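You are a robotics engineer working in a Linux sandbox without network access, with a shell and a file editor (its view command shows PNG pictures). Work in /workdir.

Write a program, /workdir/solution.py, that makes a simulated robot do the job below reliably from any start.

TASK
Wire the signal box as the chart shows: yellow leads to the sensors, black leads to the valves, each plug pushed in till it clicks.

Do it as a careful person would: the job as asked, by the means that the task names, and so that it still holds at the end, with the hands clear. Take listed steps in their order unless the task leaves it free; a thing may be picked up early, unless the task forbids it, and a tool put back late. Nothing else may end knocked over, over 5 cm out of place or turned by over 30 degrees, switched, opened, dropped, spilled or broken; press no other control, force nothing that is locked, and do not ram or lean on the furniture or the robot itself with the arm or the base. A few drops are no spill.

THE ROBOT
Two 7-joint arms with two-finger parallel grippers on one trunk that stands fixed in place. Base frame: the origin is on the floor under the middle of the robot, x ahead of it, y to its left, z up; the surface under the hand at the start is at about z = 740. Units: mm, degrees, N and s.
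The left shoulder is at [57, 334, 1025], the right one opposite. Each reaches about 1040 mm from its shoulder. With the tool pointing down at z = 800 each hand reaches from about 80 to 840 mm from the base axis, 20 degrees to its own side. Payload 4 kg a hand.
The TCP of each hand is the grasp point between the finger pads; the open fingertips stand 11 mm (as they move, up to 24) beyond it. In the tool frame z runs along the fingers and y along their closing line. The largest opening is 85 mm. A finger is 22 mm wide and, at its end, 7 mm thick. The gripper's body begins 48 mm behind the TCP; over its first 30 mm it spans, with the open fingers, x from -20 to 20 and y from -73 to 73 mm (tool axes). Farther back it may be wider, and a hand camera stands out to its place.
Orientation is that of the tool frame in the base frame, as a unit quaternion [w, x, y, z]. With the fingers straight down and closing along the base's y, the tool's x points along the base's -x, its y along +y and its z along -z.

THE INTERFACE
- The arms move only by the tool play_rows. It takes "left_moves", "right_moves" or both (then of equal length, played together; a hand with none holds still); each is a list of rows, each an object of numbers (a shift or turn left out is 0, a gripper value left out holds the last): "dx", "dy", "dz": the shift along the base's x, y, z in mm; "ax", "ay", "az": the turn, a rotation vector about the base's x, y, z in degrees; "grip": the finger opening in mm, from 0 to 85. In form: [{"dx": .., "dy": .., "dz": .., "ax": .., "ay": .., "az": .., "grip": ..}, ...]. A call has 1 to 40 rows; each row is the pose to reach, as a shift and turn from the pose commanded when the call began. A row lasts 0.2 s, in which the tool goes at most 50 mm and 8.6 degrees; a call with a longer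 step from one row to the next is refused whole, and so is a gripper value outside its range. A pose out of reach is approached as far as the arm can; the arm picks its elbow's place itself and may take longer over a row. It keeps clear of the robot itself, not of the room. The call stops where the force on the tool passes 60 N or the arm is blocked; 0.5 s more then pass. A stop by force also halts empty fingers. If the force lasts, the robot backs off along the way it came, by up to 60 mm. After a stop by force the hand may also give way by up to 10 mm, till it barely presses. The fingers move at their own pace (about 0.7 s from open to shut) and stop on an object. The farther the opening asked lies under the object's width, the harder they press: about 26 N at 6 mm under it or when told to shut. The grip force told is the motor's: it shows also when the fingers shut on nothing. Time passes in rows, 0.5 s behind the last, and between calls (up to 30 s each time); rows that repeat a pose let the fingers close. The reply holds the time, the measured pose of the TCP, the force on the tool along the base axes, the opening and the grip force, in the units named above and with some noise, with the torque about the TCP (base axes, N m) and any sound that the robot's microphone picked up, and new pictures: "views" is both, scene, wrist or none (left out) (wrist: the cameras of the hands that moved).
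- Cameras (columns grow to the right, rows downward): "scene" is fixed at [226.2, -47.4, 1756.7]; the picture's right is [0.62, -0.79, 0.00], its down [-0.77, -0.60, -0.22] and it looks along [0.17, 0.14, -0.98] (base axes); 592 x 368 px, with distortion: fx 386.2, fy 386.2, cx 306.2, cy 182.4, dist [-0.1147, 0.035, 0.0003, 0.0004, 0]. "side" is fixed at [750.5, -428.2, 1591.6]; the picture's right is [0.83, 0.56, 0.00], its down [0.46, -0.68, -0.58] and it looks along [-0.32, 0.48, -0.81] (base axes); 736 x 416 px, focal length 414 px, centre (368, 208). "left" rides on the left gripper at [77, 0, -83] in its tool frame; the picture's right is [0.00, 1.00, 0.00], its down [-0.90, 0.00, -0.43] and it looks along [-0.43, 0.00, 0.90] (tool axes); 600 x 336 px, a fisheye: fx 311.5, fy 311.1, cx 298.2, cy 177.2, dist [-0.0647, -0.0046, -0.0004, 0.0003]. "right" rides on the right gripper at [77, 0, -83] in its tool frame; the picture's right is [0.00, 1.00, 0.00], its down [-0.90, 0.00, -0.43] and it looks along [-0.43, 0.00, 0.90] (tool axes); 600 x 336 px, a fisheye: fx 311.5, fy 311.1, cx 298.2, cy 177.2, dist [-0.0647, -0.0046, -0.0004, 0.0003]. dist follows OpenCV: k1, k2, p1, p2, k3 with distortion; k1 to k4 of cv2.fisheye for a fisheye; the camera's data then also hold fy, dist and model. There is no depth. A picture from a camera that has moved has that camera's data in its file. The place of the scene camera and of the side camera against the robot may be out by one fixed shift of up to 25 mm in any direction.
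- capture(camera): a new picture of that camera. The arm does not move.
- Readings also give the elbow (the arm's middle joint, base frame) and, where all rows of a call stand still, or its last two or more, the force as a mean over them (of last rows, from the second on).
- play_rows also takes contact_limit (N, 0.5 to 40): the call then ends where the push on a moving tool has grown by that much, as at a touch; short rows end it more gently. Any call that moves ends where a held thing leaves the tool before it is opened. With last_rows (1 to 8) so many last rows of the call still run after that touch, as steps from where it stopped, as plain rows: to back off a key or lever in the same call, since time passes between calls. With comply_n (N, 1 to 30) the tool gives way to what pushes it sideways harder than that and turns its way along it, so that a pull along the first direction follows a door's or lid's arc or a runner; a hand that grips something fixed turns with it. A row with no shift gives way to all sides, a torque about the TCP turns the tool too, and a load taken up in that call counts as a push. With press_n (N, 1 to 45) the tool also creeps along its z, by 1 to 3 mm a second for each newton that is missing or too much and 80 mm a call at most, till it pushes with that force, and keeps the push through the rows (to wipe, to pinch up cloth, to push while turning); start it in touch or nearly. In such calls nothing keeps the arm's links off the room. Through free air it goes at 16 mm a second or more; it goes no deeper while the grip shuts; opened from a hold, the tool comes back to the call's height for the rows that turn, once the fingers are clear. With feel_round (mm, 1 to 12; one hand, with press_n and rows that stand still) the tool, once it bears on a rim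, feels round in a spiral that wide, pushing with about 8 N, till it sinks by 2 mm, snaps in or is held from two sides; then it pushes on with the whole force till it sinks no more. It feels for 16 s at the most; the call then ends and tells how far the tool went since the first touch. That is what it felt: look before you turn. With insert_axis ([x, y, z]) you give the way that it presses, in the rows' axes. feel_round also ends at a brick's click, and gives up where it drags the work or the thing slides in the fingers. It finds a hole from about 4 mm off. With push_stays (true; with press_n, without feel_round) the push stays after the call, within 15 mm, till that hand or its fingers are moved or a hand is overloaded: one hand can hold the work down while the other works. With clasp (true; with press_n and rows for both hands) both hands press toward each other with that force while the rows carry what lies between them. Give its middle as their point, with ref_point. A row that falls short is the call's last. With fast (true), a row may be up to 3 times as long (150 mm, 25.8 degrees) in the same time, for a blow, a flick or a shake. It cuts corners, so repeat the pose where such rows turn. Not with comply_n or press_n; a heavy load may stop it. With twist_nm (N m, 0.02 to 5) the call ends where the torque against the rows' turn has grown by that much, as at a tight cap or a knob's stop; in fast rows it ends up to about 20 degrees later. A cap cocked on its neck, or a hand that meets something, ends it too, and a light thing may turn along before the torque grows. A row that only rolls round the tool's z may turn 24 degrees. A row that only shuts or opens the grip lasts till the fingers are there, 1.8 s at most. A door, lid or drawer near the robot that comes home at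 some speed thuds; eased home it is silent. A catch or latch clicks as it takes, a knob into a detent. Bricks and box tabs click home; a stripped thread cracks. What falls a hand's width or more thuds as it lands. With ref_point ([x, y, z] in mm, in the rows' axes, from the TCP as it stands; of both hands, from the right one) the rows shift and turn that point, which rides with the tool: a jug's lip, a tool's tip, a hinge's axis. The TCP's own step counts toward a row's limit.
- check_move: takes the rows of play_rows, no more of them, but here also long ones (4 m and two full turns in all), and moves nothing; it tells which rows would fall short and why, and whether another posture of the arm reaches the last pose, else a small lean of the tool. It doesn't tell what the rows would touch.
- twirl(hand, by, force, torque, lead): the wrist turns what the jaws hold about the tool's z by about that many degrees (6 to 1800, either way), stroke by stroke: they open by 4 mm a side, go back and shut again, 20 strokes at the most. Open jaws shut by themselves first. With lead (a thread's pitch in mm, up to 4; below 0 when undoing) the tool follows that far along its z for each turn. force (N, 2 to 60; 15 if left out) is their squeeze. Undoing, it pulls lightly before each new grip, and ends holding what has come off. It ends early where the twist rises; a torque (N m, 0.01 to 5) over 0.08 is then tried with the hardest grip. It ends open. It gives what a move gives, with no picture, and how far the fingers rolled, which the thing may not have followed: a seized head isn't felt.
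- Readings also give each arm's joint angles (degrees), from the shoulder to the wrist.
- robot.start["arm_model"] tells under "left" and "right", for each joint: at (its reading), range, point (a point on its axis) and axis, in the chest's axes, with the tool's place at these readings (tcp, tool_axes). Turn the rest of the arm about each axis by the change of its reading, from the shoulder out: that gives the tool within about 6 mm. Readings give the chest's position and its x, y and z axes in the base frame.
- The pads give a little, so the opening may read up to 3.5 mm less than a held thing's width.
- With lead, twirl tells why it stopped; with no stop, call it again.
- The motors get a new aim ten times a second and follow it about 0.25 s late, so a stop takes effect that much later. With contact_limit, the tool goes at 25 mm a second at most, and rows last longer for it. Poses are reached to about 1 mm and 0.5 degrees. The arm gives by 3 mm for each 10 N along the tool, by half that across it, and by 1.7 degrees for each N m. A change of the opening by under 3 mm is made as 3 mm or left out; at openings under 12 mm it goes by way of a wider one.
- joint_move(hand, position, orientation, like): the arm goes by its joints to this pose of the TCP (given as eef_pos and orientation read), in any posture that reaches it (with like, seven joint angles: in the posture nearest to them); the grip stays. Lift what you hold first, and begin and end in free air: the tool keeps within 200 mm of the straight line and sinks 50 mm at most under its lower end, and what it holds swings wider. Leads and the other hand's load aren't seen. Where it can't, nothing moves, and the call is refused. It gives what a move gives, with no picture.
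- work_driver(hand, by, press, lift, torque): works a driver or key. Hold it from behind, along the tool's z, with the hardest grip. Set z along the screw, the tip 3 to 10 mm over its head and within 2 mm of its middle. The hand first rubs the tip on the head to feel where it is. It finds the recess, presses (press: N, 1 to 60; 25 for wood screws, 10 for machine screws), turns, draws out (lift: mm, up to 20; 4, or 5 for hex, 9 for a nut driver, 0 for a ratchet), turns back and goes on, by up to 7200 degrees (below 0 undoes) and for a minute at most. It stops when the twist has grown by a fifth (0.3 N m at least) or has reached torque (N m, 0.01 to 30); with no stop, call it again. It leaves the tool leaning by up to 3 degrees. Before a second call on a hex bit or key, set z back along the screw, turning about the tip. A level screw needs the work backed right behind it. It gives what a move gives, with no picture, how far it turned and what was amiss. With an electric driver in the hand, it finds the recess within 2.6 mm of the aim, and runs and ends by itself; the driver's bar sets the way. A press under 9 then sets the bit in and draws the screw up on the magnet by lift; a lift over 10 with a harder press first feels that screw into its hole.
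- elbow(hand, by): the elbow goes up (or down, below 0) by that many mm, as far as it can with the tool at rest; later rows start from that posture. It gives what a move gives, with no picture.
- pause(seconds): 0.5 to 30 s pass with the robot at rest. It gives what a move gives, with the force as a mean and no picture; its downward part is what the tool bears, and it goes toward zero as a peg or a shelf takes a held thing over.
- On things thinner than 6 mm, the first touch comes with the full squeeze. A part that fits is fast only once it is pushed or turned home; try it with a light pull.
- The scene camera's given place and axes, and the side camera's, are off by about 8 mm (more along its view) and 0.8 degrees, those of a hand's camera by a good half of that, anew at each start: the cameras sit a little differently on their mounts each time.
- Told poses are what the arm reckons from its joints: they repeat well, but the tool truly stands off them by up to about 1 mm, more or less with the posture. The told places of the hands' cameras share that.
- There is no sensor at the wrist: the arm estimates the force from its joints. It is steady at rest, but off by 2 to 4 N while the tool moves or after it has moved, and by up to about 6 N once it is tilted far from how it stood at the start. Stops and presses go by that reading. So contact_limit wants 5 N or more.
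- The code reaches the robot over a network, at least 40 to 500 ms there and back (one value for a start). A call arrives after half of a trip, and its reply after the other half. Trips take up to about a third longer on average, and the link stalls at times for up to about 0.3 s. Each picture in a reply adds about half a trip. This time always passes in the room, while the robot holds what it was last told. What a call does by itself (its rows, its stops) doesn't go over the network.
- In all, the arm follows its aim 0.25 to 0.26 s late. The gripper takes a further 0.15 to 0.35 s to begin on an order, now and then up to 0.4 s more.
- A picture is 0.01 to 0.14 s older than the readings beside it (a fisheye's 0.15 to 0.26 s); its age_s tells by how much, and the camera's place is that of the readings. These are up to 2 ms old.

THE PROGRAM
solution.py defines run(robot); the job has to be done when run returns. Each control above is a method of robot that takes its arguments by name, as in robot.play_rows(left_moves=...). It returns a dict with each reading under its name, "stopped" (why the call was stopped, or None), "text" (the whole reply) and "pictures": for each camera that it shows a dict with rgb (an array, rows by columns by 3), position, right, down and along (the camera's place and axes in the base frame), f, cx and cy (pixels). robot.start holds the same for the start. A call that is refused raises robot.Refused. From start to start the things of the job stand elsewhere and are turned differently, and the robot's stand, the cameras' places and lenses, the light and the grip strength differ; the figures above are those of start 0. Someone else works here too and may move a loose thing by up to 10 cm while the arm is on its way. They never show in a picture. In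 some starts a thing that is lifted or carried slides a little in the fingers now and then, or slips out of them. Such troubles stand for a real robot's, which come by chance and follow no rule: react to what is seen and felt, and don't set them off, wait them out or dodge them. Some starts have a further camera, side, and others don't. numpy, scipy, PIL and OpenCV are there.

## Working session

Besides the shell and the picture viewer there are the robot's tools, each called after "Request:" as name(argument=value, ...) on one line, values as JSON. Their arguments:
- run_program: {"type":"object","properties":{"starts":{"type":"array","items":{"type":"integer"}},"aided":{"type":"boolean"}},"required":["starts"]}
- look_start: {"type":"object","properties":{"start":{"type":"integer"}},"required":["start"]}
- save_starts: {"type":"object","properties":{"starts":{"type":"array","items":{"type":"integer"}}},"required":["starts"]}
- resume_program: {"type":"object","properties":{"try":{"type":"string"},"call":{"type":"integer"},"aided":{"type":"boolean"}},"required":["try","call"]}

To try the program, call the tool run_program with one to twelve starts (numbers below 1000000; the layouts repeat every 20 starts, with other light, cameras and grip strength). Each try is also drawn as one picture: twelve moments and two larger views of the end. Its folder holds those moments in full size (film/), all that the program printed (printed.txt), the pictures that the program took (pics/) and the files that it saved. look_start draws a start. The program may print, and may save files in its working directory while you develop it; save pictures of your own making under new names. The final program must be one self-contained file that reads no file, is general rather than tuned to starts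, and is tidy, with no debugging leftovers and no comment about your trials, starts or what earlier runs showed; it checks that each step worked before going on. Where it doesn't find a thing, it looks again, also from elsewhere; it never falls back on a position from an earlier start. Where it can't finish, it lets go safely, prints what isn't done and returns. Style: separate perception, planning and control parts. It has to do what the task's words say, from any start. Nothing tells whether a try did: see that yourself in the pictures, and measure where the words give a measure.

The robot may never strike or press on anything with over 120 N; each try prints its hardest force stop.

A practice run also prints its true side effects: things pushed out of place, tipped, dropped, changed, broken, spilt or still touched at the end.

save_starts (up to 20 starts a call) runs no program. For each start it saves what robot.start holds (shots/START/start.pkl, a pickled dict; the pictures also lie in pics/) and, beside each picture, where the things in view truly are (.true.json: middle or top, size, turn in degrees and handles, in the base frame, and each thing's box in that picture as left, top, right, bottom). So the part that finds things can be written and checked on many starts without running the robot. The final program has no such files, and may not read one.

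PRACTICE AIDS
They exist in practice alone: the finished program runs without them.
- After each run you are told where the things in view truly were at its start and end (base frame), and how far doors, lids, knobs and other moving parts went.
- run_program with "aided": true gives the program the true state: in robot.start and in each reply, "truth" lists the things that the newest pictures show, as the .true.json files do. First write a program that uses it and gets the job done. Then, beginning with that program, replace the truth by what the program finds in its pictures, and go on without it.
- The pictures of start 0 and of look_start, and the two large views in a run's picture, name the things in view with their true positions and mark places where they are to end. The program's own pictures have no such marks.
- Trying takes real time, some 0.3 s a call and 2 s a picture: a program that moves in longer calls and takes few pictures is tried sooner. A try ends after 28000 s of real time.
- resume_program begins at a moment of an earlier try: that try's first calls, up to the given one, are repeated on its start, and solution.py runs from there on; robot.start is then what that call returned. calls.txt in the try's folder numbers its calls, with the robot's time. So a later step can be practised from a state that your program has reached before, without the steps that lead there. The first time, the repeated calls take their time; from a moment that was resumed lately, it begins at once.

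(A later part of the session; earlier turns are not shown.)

View /workdir/tmp/a.png

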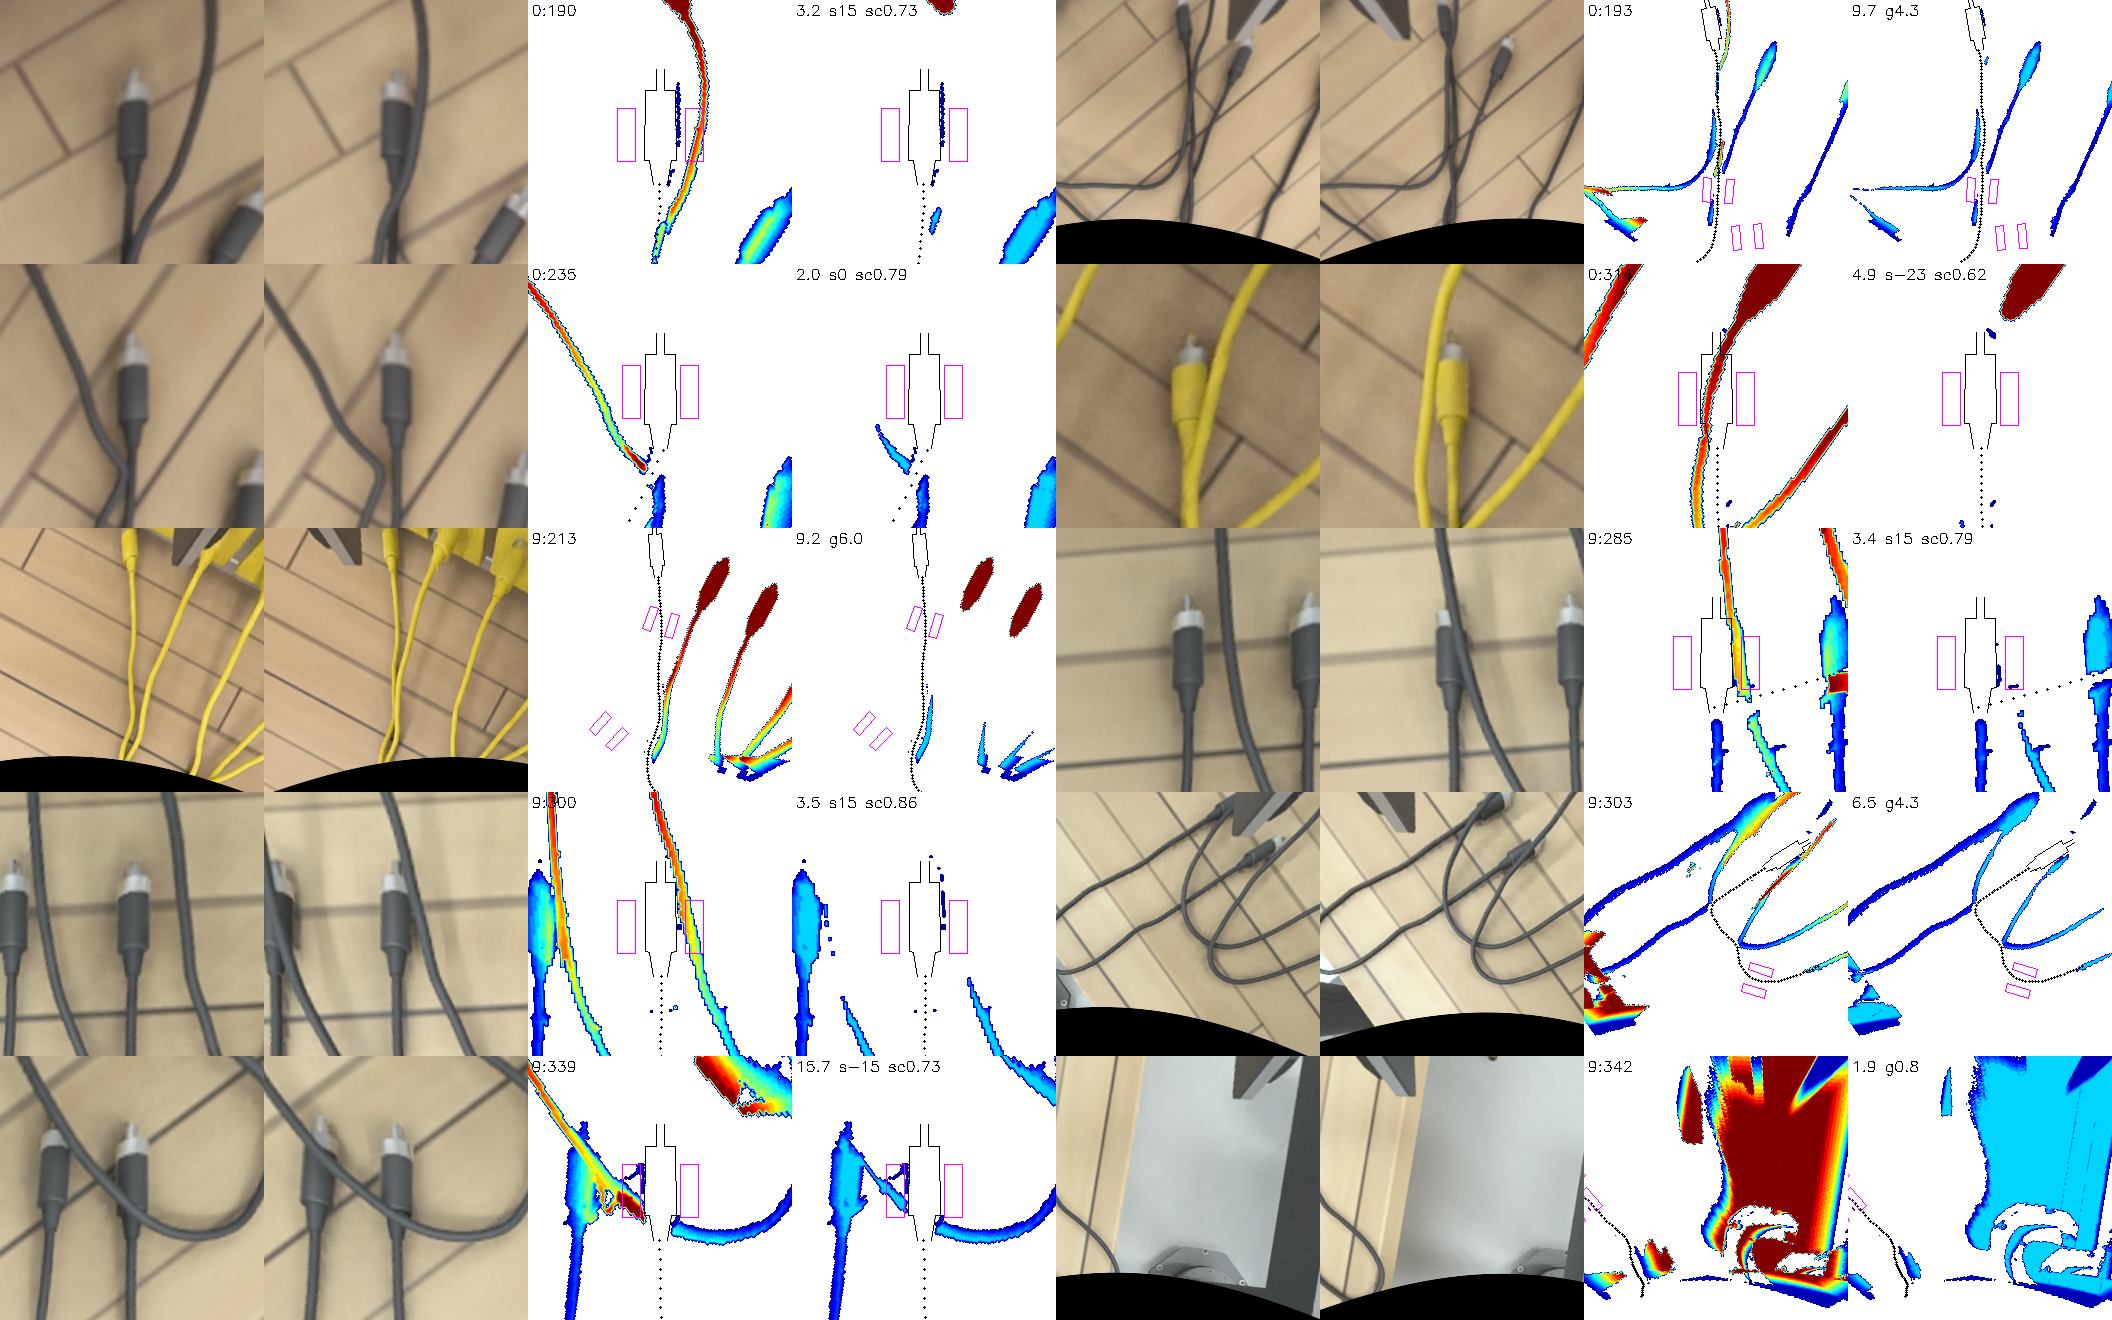

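```bash
cd /workdir && wc -l src/*.py solution.py && cat build.sh && cat src/a_base.py src/b_view.py
```

```text
   213 src/a_base.py
   211 src/b_view.py
    89 src/c_chart.py
   317 src/d_leads.py
   255 src/e_plan.py
   409 src/f_ctrl.py
    36 src/z_dev.py
  1530 solution.py
  3060 total
cd /workdir && cat src/[a-y]_*.py src/z_dev.py > solution.py && python -c "import solution"
"""Wires the signal box as its chart shows.

The hand cameras find the rail of sensors, box and valves, are calibrated on
its sockets, and read the chart. Then, plug by plug: survey the bench, trace
which plugs share a lead, pick one up, and push it in till it clicks.

Lengths are in mm, angles in degrees, forces in N. The file has four parts:
the models of the things, perception, planning and control.
"""
import itertools
from collections import Counter
from dataclasses import dataclass, replace
from functools import cached_property, lru_cache

import cv2
import numpy as np
from scipy import ndimage, optimize, special
from scipy.spatial.transform import Rotation

# =============================================================================
# Models: the rail, the plugs and the gripper
# =============================================================================

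HANDS = ("left", "right")
COLOURS = ("yellow", "black")
UP = np.array([0.0, 0.0, 1.0])

# Places of the sockets along the rail, to the left of the box's middle one.
SOCKETS = np.array([330, 280, 230, 180, 120, 80, 40, 0, -40, -80, -120, -190, -250, -310.0])
DEVICES = {"yellow": (0, 1, 2, 3), "black": (11, 12, 13)}
PORTS = {"yellow": (4, 5, 6, 7), "black": (8, 9, 10)}
BENCH_Z = 740.0
SOCKET_HEIGHT = 42.0        # over the bench
RAIL_TOP = 24.5             # over the sockets

# A plug is measured along its axis from the middle of its barrel.
BARREL_RADIUS = 6.5
BARREL_END = 11.3
COLLAR_END = 17.5
PIN_END = 26.5
BOOT_END = -21.5
PLUG_SHAPE = ((BOOT_END, -11.4, -BARREL_END, COLLAR_END, 17.6, PIN_END), (3.0, 4.5, 6.5, 6.2, 1.8, 1.8))
CABLE_RADIUS = 2.2
CABLE_LENGTH = 415.0

FINGER_HALF_WIDTH = 11.0
WIDE_OPEN = 85.0


def unit(vector):
    return vector / np.linalg.norm(vector, axis=-1, keepdims=True)


def distances(first, second):
    """From each of the first points to each of the second, seen from above."""
    return np.linalg.norm(first[:, None, :2] - second[None, :, :2], axis=-1)


def wrap(angle):
    return (angle + 180.0) % 360.0 - 180.0


def frame(yaw=0.0, pitch=0.0, roll=0.0):
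    """Axes (ahead, left, up) as columns; a positive pitch raises the first."""
    (cy, cp, cr), (sy, sp, sr) = np.cos(np.radians([yaw, pitch, roll])), np.sin(np.radians([yaw, pitch, roll]))
    return np.array([[cy * cp, -sy * cr - cy * sp * sr, sy * sr - cy * sp * cr],
                     [sy * cp, cy * cr - sy * sp * sr, -cy * sr - sy * sp * cr],
                     [sp, cp * sr, cp * cr]])


def bearing(vector):
    return np.degrees(np.arctan2(vector[1], vector[0]))


def tool_frame(yaw=0.0, pitch=0.0, roll=0.0):
    """Axes of a tool that points down, its camera behind it; pitch swings it ahead."""
    return frame(yaw, pitch, roll) * [-1.0, 1.0, -1.0]


def fingertip(opening):
    """How far the fingertips stand beyond the TCP."""
    return 24.3 - 13.3 * (opening / 85.0) ** 2.6


@lru_cache(None)
def finger_hulls(opening):
    """Corners of convex hulls round the fingers and their links, in tool axes."""
    tip, half = fingertip(opening), opening / 2
    pad = ((half, tip), (half + 7.5, tip), (half, tip - 38), (half + 15, tip - 20), (half + 15, tip - 38))
    links = ((half + 1, tip - 37), (half + 13, tip - 37), (half + 32, tip - 46),
             (half + 34, tip - 58), (12, -75), (42, -75))
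    return [np.array([(x, side * y, z) for x in (-reach, reach) for y, z in outline])
            for side in (1, -1) for reach, outline in ((FINGER_HALF_WIDTH, pad), (19, links))]


@lru_cache(None)
def finger_undersides(opening):
    """Points 1.5 mm apart on what the fingers and their links show from their tips, in tool axes."""
    x, y = np.mgrid[-18.75:19:1.5, 0.75:34:1.5].reshape(2, -1)
    pad = (abs(x) < FINGER_HALF_WIDTH) & (y < 15)
    back = np.where(pad, np.interp(y, (7.5, 15), (0, 20)), np.interp(y, (13, 32), (37, 46)))
    return np.vstack([np.c_[x, side * (opening / 2 + y), fingertip(opening) - back] for side in (1, -1)])


@dataclass
class Rail:
    """The row of sockets. Its own axes: ahead (into them), left, up from the middle one."""
    origin: np.ndarray
    yaw: float

    @cached_property
    def axes(self):
        return frame(self.yaw)

    @property
    def bench(self):
        return self.origin[2] - SOCKET_HEIGHT

    def point(self, ahead, left, up=0.0):
        return self.origin + np.stack(np.broadcast_arrays(ahead, left, up), -1) @ self.axes.T

    def local(self, points):
        return (points - self.origin) @ self.axes

    def socket(self, index):
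        return self.point(0.0, SOCKETS[index])

    def seated(self, index):
        """The plug as it sits in that socket."""
        return Plug(self.point(-COLLAR_END, SOCKETS[index]), self.yaw, socket=index)


@dataclass(eq=False)
class Plug:
    centre: np.ndarray
    yaw: float
    score: float = 1.0
    socket: int = None

    @cached_property
    def axes(self):
        return frame(self.yaw)

    def point(self, ahead, left=0.0, up=0.0):
        return self.centre + np.stack(np.broadcast_arrays(ahead, left, up), -1) @ self.axes.T

    @cached_property
    def balls(self):
        """Its shape, as rows of x, y, z and radius."""
        stations = np.arange(BOOT_END, PIN_END)
        return np.c_[self.point(stations), np.interp(stations, *PLUG_SHAPE)]


@dataclass
class Pose:
    """A hand's TCP and its tool axes (as columns)."""
    tcp: np.ndarray
    tool: np.ndarray

    def shifted(self, by):
        return Pose(self.tcp + by, self.tool)

    def place(self, points):
        """Where these points in tool axes are in the room."""
        return self.tcp + points @ self.tool.T


@dataclass
class Hold:
    """How a plug sits in a hand: its centre in tool axes, and the tool's pitch against it."""
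    centre: np.ndarray
    pitch: float

    def pose(self, plug, roll=0.0):
        """The hand's pose that brings the held plug there, rolled about the plug's axis."""
        tool = frame(plug.yaw, roll=roll) @ tool_frame(pitch=self.pitch)
        return Pose(plug.centre - tool @ self.centre, tool)


@dataclass(eq=False)
class Lead:
    """Two plugs, and where their cable lies on the bench from the first to the second."""
    colour: str
    plugs: tuple
    cable: np.ndarray
    doubt: float = 0.0

    def cable_from(self, plug):
        return self.cable if plug is self.plugs[0] else self.cable[::-1]

    @property
    def sockets(self):
        return [plug.socket for plug in self.plugs if plug.socket is not None]

    def balls(self, but=None):
        """Its shape as in Plug.balls, but for one plug and the cable next to it. It hangs down from the sockets."""
        cable = self.cable if but is None else self.cable_from(but)[10:]
        drop = np.zeros(len(cable))
        for plug in self.plugs:
            if plug.socket is not None:
                away = distances(cable, plug.centre[None])[:, 0]
                drop = np.maximum(drop, np.interp(away, (60, 200), (SOCKET_HEIGHT - 2 * CABLE_RADIUS, 0)))
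        return np.vstack([np.c_[cable + drop[:, None] * UP, np.full(len(cable), CABLE_RADIUS)],
                          *(plug.balls for plug in self.plugs if plug is not but)])


@dataclass(frozen=True)
class Wire:
    """One row of the chart."""
    colour: str
    sockets: tuple


# =============================================================================
# Perception
# =============================================================================

class View:
    """A picture of a hand camera, with the hand's pose when it was taken.

    mount holds the camera's turn against its told axes (a rotation vector)
    and its place from the TCP, in those axes; rail is where that arm finds it.
    """

    def __init__(self, picture, pose, opening, mount, rail=None):
        self.rgb = picture["rgb"].astype(np.float32)
        self.focal = np.array([picture["f"], picture.get("fy", picture["f"])])
        self.middle = np.array([picture["cx"], picture["cy"]])
        self.lens = np.asarray(picture["dist"], float)
        self.told_axes = np.array([picture[key] for key in ("right", "down", "along")], float)
        self.pose, self.opening = pose, opening
        self.place(mount, rail)

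    def place(self, mount, rail):
        self.rail = rail
        self.axes = Rotation.from_rotvec(mount[:3]).as_matrix() @ self.told_axes
        self.position = self.pose.tcp + mount[3:] @ self.told_axes

    def project(self, points):
        seen = (points - self.position) @ self.axes.T
        across = np.hypot(seen[..., 0], seen[..., 1]) + 1e-9
        angle = np.minimum(np.arctan2(across, seen[..., 2]), 1.5)
        radius = angle * np.polyval([*self.lens[::-1], 1.0], angle ** 2)
        return seen[..., :2] * (radius / across)[..., None] * self.focal + self.middle

    def shadow(self, point, height):
        """The points at that height which these hide."""
        return point + (point - self.position) * (height - point[..., 2:]) / (point[..., 2:] - self.position[2])

    def sample(self, layer, points):
        """Values of a layer of this picture at points in the room (two or more axes of them)."""
        pixels = self.project(points).astype(np.float32)
        values = cv2.remap(layer, pixels.reshape(-1, pixels.shape[-2], 2), None, cv2.INTER_LINEAR)
        return values.reshape(pixels.shape[:-1] + layer.shape[2:])

    def beside(self, balls):
        """1 where the picture does not show these balls (rows of x, y, z and radius) or their blurred edges."""
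        mask = np.ones(self.rgb.shape[:2], np.float32)
        radii = (balls[:, 3] + 1.2) * self.focal[0] / np.linalg.norm(balls[:, :3] - self.position, axis=1)
        for pixel, radius in zip(16 * self.project(balls[:, :3]), 16 * radii):
            cv2.circle(mask, pixel.astype(int).tolist(), int(radius), 0, -1, shift=4)
        return mask

    @cached_property
    def clear(self):
        """1 where the picture shows the room, 0 on the fingers and round the rim."""
        rows, columns = np.indices(self.rgb.shape[:2])
        inside = np.hypot(columns - self.middle[0], rows - self.middle[1]) < 0.92 * self.focal[0]
        inside[:2] = inside[-2:] = inside[:, :2] = inside[:, -2:] = False
        mask = inside.astype(np.uint8)
        for hull in finger_hulls(round(self.opening)):
            pixels = self.project(self.pose.place(hull)).round().astype(np.int32)
            cv2.fillConvexPoly(mask, cv2.convexHull(pixels), 0)
        return cv2.erode(mask, np.ones((3, 3), np.uint8)).astype(np.float32)

    @cached_property
    def sharp(self):
        """Like clear, but fading out toward the fingers and the picture's blurred rim."""
        rows, columns = np.indices(self.rgb.shape[:2])
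        radius = np.hypot(columns - self.middle[0], rows - self.middle[1]) / self.focal[0]
        margin = cv2.distanceTransform(self.clear.astype(np.uint8), cv2.DIST_L2, 3)
        return (np.clip(margin / 12, 0, 1) ** 2 * np.exp(-(radius / 0.6) ** 4)).astype(np.float32)

    @cached_property
    def balanced(self):
        """The picture with the bench's own colour scaled to 1."""
        bench = self.rail.point(*np.meshgrid(np.arange(-300, -10, 5.0), np.arange(-400, 400, 5.0)), -SOCKET_HEIGHT)
        seen = self.sample(self.clear, bench) > 0.99
        weight = np.linalg.norm(bench[seen] - self.position, axis=1) ** -3
        colours = self.sample(self.rgb, bench)[seen]
        order = colours.argsort(0)
        middle = (weight[order].cumsum(0) < weight.sum() / 2).sum(0)
        return self.rgb / colours[order[middle, range(3)], range(3)]

    @cached_property
    def shades(self):
        """How far each pixel looks like a yellow lead, a black lead or bare metal: 0 not, 1 surely."""
        red, green, blue = np.moveaxis(self.balanced, -1, 0)
        yellow = ((green - blue) - 0.8 * (red - green)) / (red + green + 0.1)
        height = self.position[2] - self.rail.bench
        size = int(14 * self.focal[0] / height) * 2 + 1
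        ground = cv2.morphologyEx(cv2.blur(red, (3, 3)), cv2.MORPH_CLOSE, np.ones((size, size), np.uint8))
        dark = 1 - red / np.clip(ground, 0.55, 1.05)
        # Shadows and seams keep the bench's hue, but so do cables that are seen from far.
        grey = cv2.blur(blue - red, (3, 3)) / (cv2.blur(blue + red, (3, 3)) + 0.02)
        grey = np.interp(grey, (0.03, 0.11), (np.interp(height, (215, 270), (0.4, 1)), 1)).astype(np.float32)
        return {"yellow": (yellow - 0.03) / 0.3, "black": (dark - 0.25) / 0.43 * grey,
                "metal": np.minimum((blue - red - 0.15) / 0.3, 1) * np.clip((blue - 0.55) / 0.35, 0, 1)}

    @cached_property
    def tints(self):
        return {name: np.clip(shade, 0, 1) for name, shade in self.shades.items()}


def locate_rail(views):
    """Finds the rail roughly by the pattern of its top; gives it and the match (up to 1)."""
    def features(image):
        red, green, blue = np.log(np.moveaxis(image, -1, 0) + 12)
        return np.dstack([(red + green + blue) / 3, 2 * (green - blue), 2 * (red - green)])

    cell, deepest, leftmost = 2.0, 66.0, 356.0
    ahead, left = np.meshgrid(np.arange(deepest, 0, -cell), np.arange(leftmost, -336, -cell), indexing="ij")
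    pattern = np.zeros(ahead.shape + (3,), np.float32)
    pattern[(abs(left) < 141) & (ahead < 64)] = (90, 100, 112)
    for index, place in enumerate(SOCKETS):
        off = abs(left - place)
        if index in DEVICES["yellow"]:
            pattern[(off < 20) & (ahead < 32)] = (190, 165, 40)
        if index in DEVICES["black"]:
            pattern[(off < 20) & (ahead < 30)] = (30, 30, 30)
        label = (170, 150, 45) if index in PORTS["yellow"] else (180, 178, 172)
        pattern[(off < 18.5) & (ahead > 7) & (ahead < 24)] = label
    known = (pattern[..., 0] > 0).astype(np.float32)

    height = BENCH_Z + SOCKET_HEIGHT
    x, y = np.meshgrid(np.arange(950, 400, -cell), np.arange(640, -640, -cell), indexing="ij")
    best, match = None, -1.0
    for yaw in np.arange(-15, 15.1, 1.5):
        plane = np.dstack([x, y, np.full_like(x, height + RAIL_TOP)]) @ frame(yaw).T
        nearest = np.argmin([abs(plane[..., 1] - view.position[1]) for view in views], 0)
        top = np.choose(nearest[..., None], [view.sample(view.rgb, plane) for view in views])
        scores = cv2.matchTemplate(features(top), features(pattern), cv2.TM_CCOEFF_NORMED, mask=known)
        scores[~(abs(scores) <= 1)] = -1
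        at = np.unravel_index(scores.argmax(), scores.shape)
        if scores[at] > match:
            best = Rail(frame(yaw) @ [x[at] - deepest, y[at] - leftmost, height], yaw)
            match = scores[at]
    return best, match


def find_socket(view, index, search):
    """Where an empty socket is seen on the rail's face, within search of its place, or None."""
    cell, radii = 0.5, (-1.0, 3.0, 4.0, 7.5, 10.2)      # hole, steel rim, brass ring, housing
    span = np.arange(-10.5, 10.51, cell)
    distance = np.hypot(*np.meshgrid(span, span))
    zones = [np.clip((distance - inner) / cell + 0.5, 0, 1) * np.clip((outer - distance) / cell + 0.5, 0, 1)
             for inner, outer in zip(radii, radii[1:])]
    margin = len(span) // 2

    def mean(image, zone):
        return cv2.filter2D(image, -1, zone / zone.sum())[margin:-margin, margin:-margin]

    steps = np.arange(-10.5 - search, 10.51 + search, cell)
    left, up = np.meshgrid(steps, steps)
    face = np.sqrt(view.sample(view.rgb, view.rail.point(0.0, SOCKETS[index] + left, up)))
    whole = sum(zones)
    overall = mean(face, whole)
    means = [mean(face, zone) for zone in zones]
    variance = mean((face ** 2).sum(-1), whole) - (overall ** 2).sum(-1)
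    explained = sum(zone.sum() * ((m - overall) ** 2).sum(-1) for zone, m in zip(zones, means))
    fit = explained / whole.sum() / (variance + 0.02) * (means[2].sum(-1) > means[0].sum(-1) + 1)
    row, column = np.unravel_index(fit.argmax(), fit.shape)
    if fit[row, column] < 0.55 or not (0 < row < len(fit) - 1 and 0 < column < len(fit) - 1):
        return None

    def summit(at, before, peak, after):
        return (at + 0.5 * (before - after) / (before - 2 * peak + after - 1e-9)) * cell - search

    return view.rail.point(0.0, SOCKETS[index] + summit(column, *fit[row, column - 1:column + 2]),
                           summit(row, *fit[row - 1:row + 2, column]))


def sockets_in_sight(view):
    places = view.rail.point(0.0, SOCKETS)
    rays = (places - view.position) @ view.rail.axes
    distance = np.linalg.norm(rays, axis=1)
    unhidden = view.sample(view.clear, places[None])[0] > 0.99
    return np.flatnonzero(unhidden & (distance < 330) & (rays[:, 0] > 0.4 * distance))


def calibrate(views, rail, mount):
    """Fits a camera's mount and the rail's place to the sockets seen in its views.

    Gives the rail, the mount and the number of sightings that agree with them.
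    """
    def apply(values):
        fitted = Rail(values[:3], values[3])
        for view in views:
            view.place(values[4:], fitted)
        return fitted

    def errors(values):
        fitted = apply(values)
        misses = [view.project(fitted.point(0.0, SOCKETS[indices])) - pixels
                  for view, indices, pixels in sightings]
        doubt = (values[4:] - mount) / np.repeat([0.03, 15.0], 3)
        return np.concatenate([miss.ravel() for miss in misses] + [doubt])

    values = np.array([*rail.origin, rail.yaw, *mount])
    for search in (14, 5, 2):
        apply(values)
        sightings = []
        for view in views:
            found = {index: find_socket(view, index, search) for index in sockets_in_sight(view)}
            found = {index: place for index, place in found.items() if place is not None}
            if found:
                sightings.append((view, list(found), view.project(np.array(list(found.values())))))
        if len(sightings) < 3:
            return rail, mount, 0
        values = optimize.least_squares(errors, values, loss="soft_l1", f_scale=0.7, x_scale="jac").x
    misses = np.linalg.norm(errors(values)[:-6].reshape(-1, 2), axis=1)
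    return apply(values), values[4:], int((misses < 1.2).sum())
```

```bash
cd /workdir && cat src/d_leads.py
```

```text
class BenchMap:
    """A part of the bench from above, a cell to the mm, as some views show it past the seated plugs."""
    STRIDE = 8      # cells between those whose pixels are worked out in full

    def __init__(self, views, seated, about=None, radius=None):
        self.views, self.rail = views, views[0].rail
        self.seated = np.vstack([np.empty((0, 4)), *(self.rail.seated(socket).balls for socket in seated)])
        self.corner, self.shape = np.array([0.0, 520.0]), (420, 1040)
        if about is not None:
            self.corner, self.shape = self.rail.local(about)[:2].round() + radius, (2 * radius, 2 * radius)

    def cell(self, points):
        return self.corner - self.rail.local(points)[..., :2]

    def point(self, cells, height, rail=None):
        return (rail or self.rail).point(*np.moveaxis(self.corner - cells, -1, 0), height - SOCKET_HEIGHT)

    def read(self, layer, points, outside=0.0):
        return ndimage.map_coordinates(layer, np.moveaxis(self.cell(points), -1, 0), order=1, cval=outside)

    def lookup(self, view, height):
        """For each cell at that height: its pixel, how finely it is seen, and whether bench lies behind it."""
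        rows, columns = self.shape
        cells = np.mgrid[:rows + self.STRIDE:self.STRIDE, :columns + self.STRIDE:self.STRIDE]
        plane = self.point(np.moveaxis(cells, 0, -1), height, view.rail)
        rays = view.position - plane
        behind = view.rail.local(view.shadow(plane, view.rail.bench))[..., 0]
        coarse = np.dstack([view.project(plane), 200 * rays[..., 2] / (rays ** 2).sum(-1), behind])
        fine = cv2.warpAffine(coarse.astype(np.float32), self.STRIDE * np.eye(2, 3), (columns, rows))
        return fine[..., :2].copy(), fine[..., 2], fine[..., 3] < -2

    def blend(self, tint, height, favourite=None):
        """That tint at that height, each cell from the views that see it best; NaN where none does."""
        total, weights = 0.0, np.float32(1e-12)
        for view in self.views:
            pixels, fineness, on_bench = self.lookup(view, height)
            weight = cv2.remap(view.sharp * view.beside(self.seated), pixels, None, cv2.INTER_LINEAR) * fineness ** 8
            weight *= 1e3 if view is favourite else 1
            total = total + weight * on_bench * cv2.remap(view.tints[tint], pixels, None, cv2.INTER_LINEAR)
            weights = weights + weight
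        return np.where(weights > 1e-6, total / weights, np.float32(np.nan))


class Clutter:
    """How high the things on a bench map stand, but for one plug and its cable.

    A place in the air counts as taken if it has a lead's colour in every view that can see it.
    """
    LOW = 15.0

    def __init__(self, bench, plug, cable):
        self.bench = bench
        own = np.vstack([plug.balls, np.c_[cable, np.full(len(cable), CABLE_RADIUS + 0.4)]])
        layers = [np.dstack([np.maximum(view.tints[colour], view.tints["metal"]) for colour in COLOURS]
                            + [view.clear * view.beside(own)]) for view in bench.views]
        self.maps = np.zeros((2,) + bench.shape, np.float32)
        for height in np.arange(CABLE_RADIUS, SOCKET_HEIGHT + 3, 3.0):
            least, witnesses = np.ones(bench.shape + (2,), np.float32), 0
            for view, layer in zip(bench.views, layers):
                pixels, _, on_bench = bench.lookup(view, height)
                seen = cv2.remap(layer, pixels, None, cv2.INTER_LINEAR)
                usable = on_bench & (seen[..., 2] > 0.5)
                least[usable] = np.minimum(least, seen[..., :2])[usable]
                witnesses = witnesses + usable
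            self.maps[:1 + (height < self.LOW), (least.max(-1) > 0.6) & (witnesses > (height > CABLE_RADIUS))] = height
        for cell, radius in zip(bench.cell(bench.seated[:, :3]).round().astype(int), bench.seated[:, 3]):
            for layer in self.maps:
                cv2.circle(layer, cell[::-1].tolist(), round(radius + 1), SOCKET_HEIGHT + radius + 6, -1)

    def heights(self, points, hanging=True):
        """Over the bench at these points, with or without the cables that hang in the air."""
        return self.bench.read(self.maps[0 if hanging else 1], points)


@lru_cache(None)
def plug_patterns(yaw):
    """Weights that answer to a plug of that heading on a bench map: on its colour, and on metal."""
    rows, columns = np.mgrid[-34:35, -34:35]
    ahead, left, _ = np.moveaxis(np.dstack([-rows, -columns, 0 * rows]) @ frame(yaw), -1, 0)

    def zone(rear, front, inner, outer):
        inside = (np.clip(np.minimum(ahead - rear, front - ahead) + 0.5, 0, 1)
                  * np.clip(np.minimum(abs(left) - inner, outer - abs(left)) + 0.5, 0, 1))
        return (inside / inside.sum()).astype(np.float32)

    return np.array([0.3 * zone(-10, 10, -1, 3) + 0.6 * zone(-10, 10, 3, 6) + 0.35 * zone(-22, -12, -1, 2.5)
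                     + 0.1 * zone(-33, -22, -1, 2) - 0.4 * zone(-11, 14, 8.5, 12) - 0.25 * zone(-28, -15, 6, 9)
                     - 0.25 * zone(14, 20, -1, 6) - 0.35 * zone(20, 30, -1, 6),
                     0.5 * zone(13, 19, -1, 4) - 0.5 * zone(5, 25, 11, 15)])


def find_plugs(bench, colour):
    """The plugs of that colour that lie on a bench map, the plainest first."""
    layers = np.nan_to_num([bench.blend(tint, BARREL_RADIUS) for tint in (colour, "metal")])
    blobs = cv2.blur(layers[0], (9, 9)) - 0.6 * cv2.blur(layers[0], (35, 35))
    cells = np.argwhere(blobs > max(0.25, np.partition(blobs.ravel(), -5000)[-5000]))
    yaws = np.arange(-180, 180, 6)
    patterns = np.array([plug_patterns(yaw) for yaw in yaws])
    margin = patterns.shape[-1] // 2
    windows = np.lib.stride_tricks.sliding_window_view(np.pad(layers, ((0, 0),) + ((margin, margin),) * 2),
                                                       patterns.shape[1:])[0]
    answers = np.vstack([np.tensordot(windows[tuple(part.T)], patterns, ((1, 2, 3),) * 2)
                         for part in np.array_split(cells, 10)])
    scores, plugs, spine = answers.max(1), [], np.arange(-15, 16, 3)
    for index in np.argsort(-scores)[:(scores > 0.75).sum()]:
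        plug = Plug(bench.point(cells[index], BARREL_RADIUS), yaws[answers[index].argmax()] + bench.rail.yaw,
                    score=scores[index])
        if all(distances(plug.point(spine), other.point(spine)).min() > 8 for other in plugs):
            plugs.append(plug)
    return plugs


def trace_cable(tint, start, heading, tails):
    """Follows a cable from a cell of a map for its whole length.

    tails holds (cell, heading into the plug, length of cable) for the plugs that it may end in.
    Gives for each the cost of the best smooth path to it, and that path.
    """
    step, kept = 5.0, 2000
    miss = np.where(np.isnan(tint), 0.4, 1 - np.clip(cv2.GaussianBlur(np.nan_to_num(tint), (0, 0), 1.1) / 0.6, 0, 1))
    turns = np.radians([-28, -18, -10, -4, 0, 4, 10, 18, 28])
    bend = 1.2 * np.abs(turns) + 3 * turns ** 2
    places, angles, costs = np.array([start]), np.array([heading]), np.zeros(1)
    history, ends = [], [(np.inf, 0, 0)] * len(tails)
    for count in range(1, int((max(length for _, _, length in tails) + 50) / step)):
        parents = np.repeat(np.arange(len(costs)), len(turns))
        angles = (angles[:, None] + turns).ravel()
        stride = step * np.c_[np.cos(angles), np.sin(angles)]
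        places = places[parents] + stride
        costs = (costs[:, None] + bend).ravel()
        for probe in (places, places - stride / 2):
            costs += 0.5 * ndimage.map_coordinates(miss, probe.T, order=1, cval=1.0)
        order = np.argsort(costs)[:4 * kept]
        state = (places[order] / 1.5).round() @ [1e6, 1e3] + (np.degrees(angles[order]) % 360 / 8).round()
        order = order[np.sort(np.unique(state, return_index=True)[1])[:kept]]
        places, angles, costs = places[order], angles[order], costs[order]
        history.append((places, parents[order]))
        for index, (cell, into, length) in enumerate(tails):
            slack = abs(count * step - length)
            if slack <= 50:
                total = (costs + 0.3 * np.linalg.norm(places - cell, axis=1) + 4 * (1 - np.cos(angles - into))
                         + 0.2 * max(slack - 6, 0))
                ends[index] = min(ends[index], (total.min(), count, total.argmin()))
    results = []
    for cost, count, node in ends:
        path = []
        for places, parents in reversed(history[:count]):
            path.append(places[node])
            node = parents[node]
        results.append((cost, np.array([start] + path[::-1])))
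    return results


def possible_leads(bench, colour, plugs):
    """The lead that each two of these plugs would make, by their indices; a doubt near 8 means that it is seen."""
    def heading(start, end):
        return np.arctan2(*(bench.cell(end) - bench.cell(start))[::-1])

    leads, common = {}, bench.blend(colour, CABLE_RADIUS)
    for first, plug in enumerate(plugs):
        tint, boot, centre, length = common, plug.point(BOOT_END), plug.centre, CABLE_LENGTH
        if plug.socket is not None:
            # Its cable starts in the air, so one camera alone has to say where that is seen.
            view = min(bench.views, key=lambda view: np.linalg.norm(view.position - plug.point(-170)))
            tint = bench.blend(colour, CABLE_RADIUS, favourite=view)
            boot, centre = (view.shadow(point, view.rail.bench + CABLE_RADIUS) for point in (boot, centre))
            length += (boot - plug.point(BOOT_END)) @ plug.axes[:, 0] - 6
        others = {index: other for index, other in enumerate(plugs) if other is not plug and other.socket is None}
        if not others:
            continue
        tails = [(bench.cell(other.point(BOOT_END)), heading(other.point(BOOT_END), other.centre), length)
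                 for other in others.values()]
        for second, (cost, path) in zip(others, trace_cable(tint, bench.cell(boot), heading(centre, boot), tails)):
            key = min(first, second), max(first, second)
            if cost > 22:       # the cable was lost; most likely it runs straight back from both plugs
                back = BOOT_END - np.arange(0, CABLE_LENGTH / 2, 5)
                path = bench.cell(np.vstack([plug.point(back), plugs[second].point(back[::-1])]))
            if key not in leads or cost < leads[key].doubt:
                leads[key] = Lead(colour, (plug, plugs[second]), bench.point(path, CABLE_RADIUS), cost)
    return leads


def surprise(lead, earlier):
    """How unlike any of the earlier leads this one lies; with none, how unlike a fresh one (0 to 14)."""
    if not earlier:
        first, second = lead.plugs
        return min(abs(np.linalg.norm(first.centre - second.centre) - 50) / 10 + abs(wrap(first.yaw - second.yaw)) / 20, 4)
    moved = np.array([[np.linalg.norm((new.centre - old.centre)[:2]) for new, old in zip(lead.plugs, plugs)]
                      for other in earlier for plugs in (other.plugs, other.plugs[::-1])])
    return (3 * np.minimum(moved / 10, 1) + 4 * np.minimum(moved / 80, 1)).sum(1).min()


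def find_leads(bench, colour, anchors, loose, earlier):
    """The leads that hang on these seated plugs, and that many more with both plugs loose, as far as seen."""
    plugs = anchors + find_plugs(bench, colour)[:len(anchors) + 2 * loose + 2]
    leads = possible_leads(bench, colour, plugs)
    costs = {key: min(lead.doubt, 25) + surprise(lead, earlier) + sum(20 * max(1.25 - plug.score, 0)
                                                                       for plug in lead.plugs if plug.socket is None)
             for key, lead in leads.items()}

    @lru_cache(None)
    def cheapest(done, taken):
        if done == len(anchors) + loose:
            return 0.0, ()
        best, keys = cheapest(done + 1, taken)
        best += 42.0
        for key, cost in costs.items():
            if (key[0] == done if done < len(anchors) else key[0] >= len(anchors)) and not taken & set(key):
                rest, others = cheapest(done + 1, taken | set(key))
                if cost + rest < best:
                    best, keys = cost + rest, (key,) + others
        return best, keys

    return [leads[key] for key in cheapest(0, frozenset())[1]]


def plug_edges(plug, view):
    """Points on the edge of a plug's coloured part as that camera sees it, and the way out at each."""
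    along = plug.axes[:, 0]
    sight = unit(plug.centre - view.position)
    across = unit(np.cross(along, sight))
    near = np.cross(along, across)
    edges = []      # along, across, toward the camera; then the way out: along, across
    for side in (1, -1):
        edges += [(s, side * np.interp(s, *PLUG_SHAPE), 0, 0, side) for s in (*np.linspace(-9, 9, 7), -15, -17, -19)]
        edges += [(BARREL_END, side * t, np.sqrt(40 - t * t), 1, 0) for t in (0.7, 2.1, 3.5)]
        edges += [(-BARREL_END, side * 5.4, -3.0 * np.sign(sight @ along), -0.8, side * 0.6)]
    edges = np.array(edges)
    out = edges[:, 3:] @ np.array([along, across])
    return plug.centre + edges[:, :3] @ np.array([along, across, near]), unit(out - np.outer(out @ sight, sight))


def edge_contrast(views, colour, plug):
    """How well the views show a plug's outline at that place (up to 1)."""
    contrasts = []
    for view in views:
        points, out = plug_edges(plug, view)
        contrasts.append(np.subtract(*view.sample(view.tints[colour], np.array([points - 1.2 * out, points + 1.2 * out]))))
    return np.mean(contrasts)


def settle_plug(views, colour, plug):
    """Moves a plug that lies on the bench onto the nearest edges in close views, taken one after the other.

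    Gives it as it lay in the last view, scored by its edge contrast, and how far it rolled from view to view.
    """
    roll = 0.0
    for search in (3.0, 2.0, 1.2):
        steps = np.arange(-search, search + 0.01, 0.1)[:, None]
        slopes, offsets, weights = [], [], []
        for age, view in enumerate(reversed(views)):
            then = replace(plug, centre=plug.point(0.0, -age * roll))
            points, out = plug_edges(then, view)
            drop = np.subtract(*(view.sample(view.shades[colour], points + (steps + gap)[..., None] * out)
                                 for gap in (-0.6, 0.6)))
            drop *= np.exp(-(steps / search) ** 2 / 4)
            crest = np.maximum(drop - 0.7 * drop.max(0), 0) + 1e-9
            offsets.append((crest * steps).sum(0) / crest.sum(0))
            weights.append(np.clip(drop.max(0) / 0.4, 0, 1) ** 2)
            way, lever = out @ plug.axes, np.radians((points - then.centre) @ plug.axes[:, 0])
            slopes.append(np.c_[way, lever * way[:, 1], -age * way[:, 1], np.ones(len(way))])
        slopes, offsets, weights = np.vstack(slopes), np.hstack(offsets), np.hstack(weights)
        # The unknowns: the shift along the plug's axes, its turn, its roll, and how much the edges are blurred out.
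        usual = np.array([0, 0, views[0].rail.bench + BARREL_RADIUS - plug.centre[2], 0, -roll, 0])
        stiffness = 0.7 / np.array([10, 10, 0.6, 20, 0.3, 0.5])
        change = optimize.least_squares(lambda x: np.r_[weights * (slopes @ x - offsets), stiffness * (x - usual)],
                                        np.zeros(6), loss="cauchy", f_scale=0.4).x
        plug = Plug(plug.point(*change[:3]), plug.yaw + change[3])
        roll += change[4]
    score = np.mean([edge_contrast([view], colour, replace(plug, centre=plug.point(0.0, -age * roll)))
                     for age, view in enumerate(reversed(views))])
    return replace(plug, score=score), abs(roll)


def fit_plug(views, colour, guess):
    """The best that settle_plug makes of some places round a guess."""
    starts = [Plug(guess.point(ahead), guess.yaw + turn) for ahead in (0, -4, 4) for turn in (0, -12, 12, -24, 24)]
    return max((settle_plug(views, colour, start) for start in starts), key=lambda fit: fit[0].score - 0.05 * fit[1])


def find_again(bench, colour, plug):
    """A plug as close views show it, or None if it does not lie still and plain near where it was seen."""
    def change(found):
        return np.linalg.norm((found.centre - plug.centre)[:2]) + 0.25 * abs(wrap(found.yaw - plug.yaw))

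    near = [found for found in find_plugs(bench, colour) if change(found) < 22]
    if not near:
        return None
    found, roll = fit_plug(bench.views, colour, min(near, key=lambda found: change(found) - 20 * found.score))
    return found if found.score > 0.45 and roll < 0.8 else None


def follow_cable(bench, colour, cable, plug):
    """The first stretch of a cable, a point to the mm, moved to where close views now show it; and its tint."""
    stations = np.arange(0, 200.0)
    lengths = np.r_[0, np.linalg.norm(np.diff(cable, axis=0), axis=1).cumsum()]
    path = np.transpose([np.interp(stations, lengths, values) for values in cable.T])
    path += np.outer(1 - stations / 200, plug.point(BOOT_END) - path[0]) * [1, 1, 0]
    path[:, 2] = bench.rail.bench + np.interp(stations, (0, 45), (BARREL_RADIUS, CABLE_RADIUS))
    sideways = np.cross(UP, unit(ndimage.gaussian_filter1d(np.gradient(path, axis=0), 4, axis=0)))
    shifts = np.arange(-4, 4.1, 0.25)
    tint = np.nan_to_num(bench.blend(colour, CABLE_RADIUS + 1))
    seen = ndimage.gaussian_filter(bench.read(tint, path[:, None] + shifts[:, None] * sideways[:, None]), (5, 5))
    best = ndimage.gaussian_filter1d(shifts[(seen - 0.006 * shifts ** 2).argmax(1)], 3)
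    path += best[:, None] * sideways
    return path, bench.read(tint, path)


def seating(views, colour, socket):
    """How far the plug in a socket stands out from home, or None if there is none."""
    def distance(view):
        return np.linalg.norm(view.position - view.rail.socket(socket))

    nearest, gaps = sorted(views, key=distance)[:2], np.arange(-2, 10.1, 0.5)
    contrasts = [np.mean([edge_contrast([view], colour, Plug(view.rail.seated(socket).point(-gap), view.rail.yaw))
                          for view in nearest]) for gap in gaps]
    return gaps[np.argmax(contrasts)] if max(contrasts) > 0.3 else None
```

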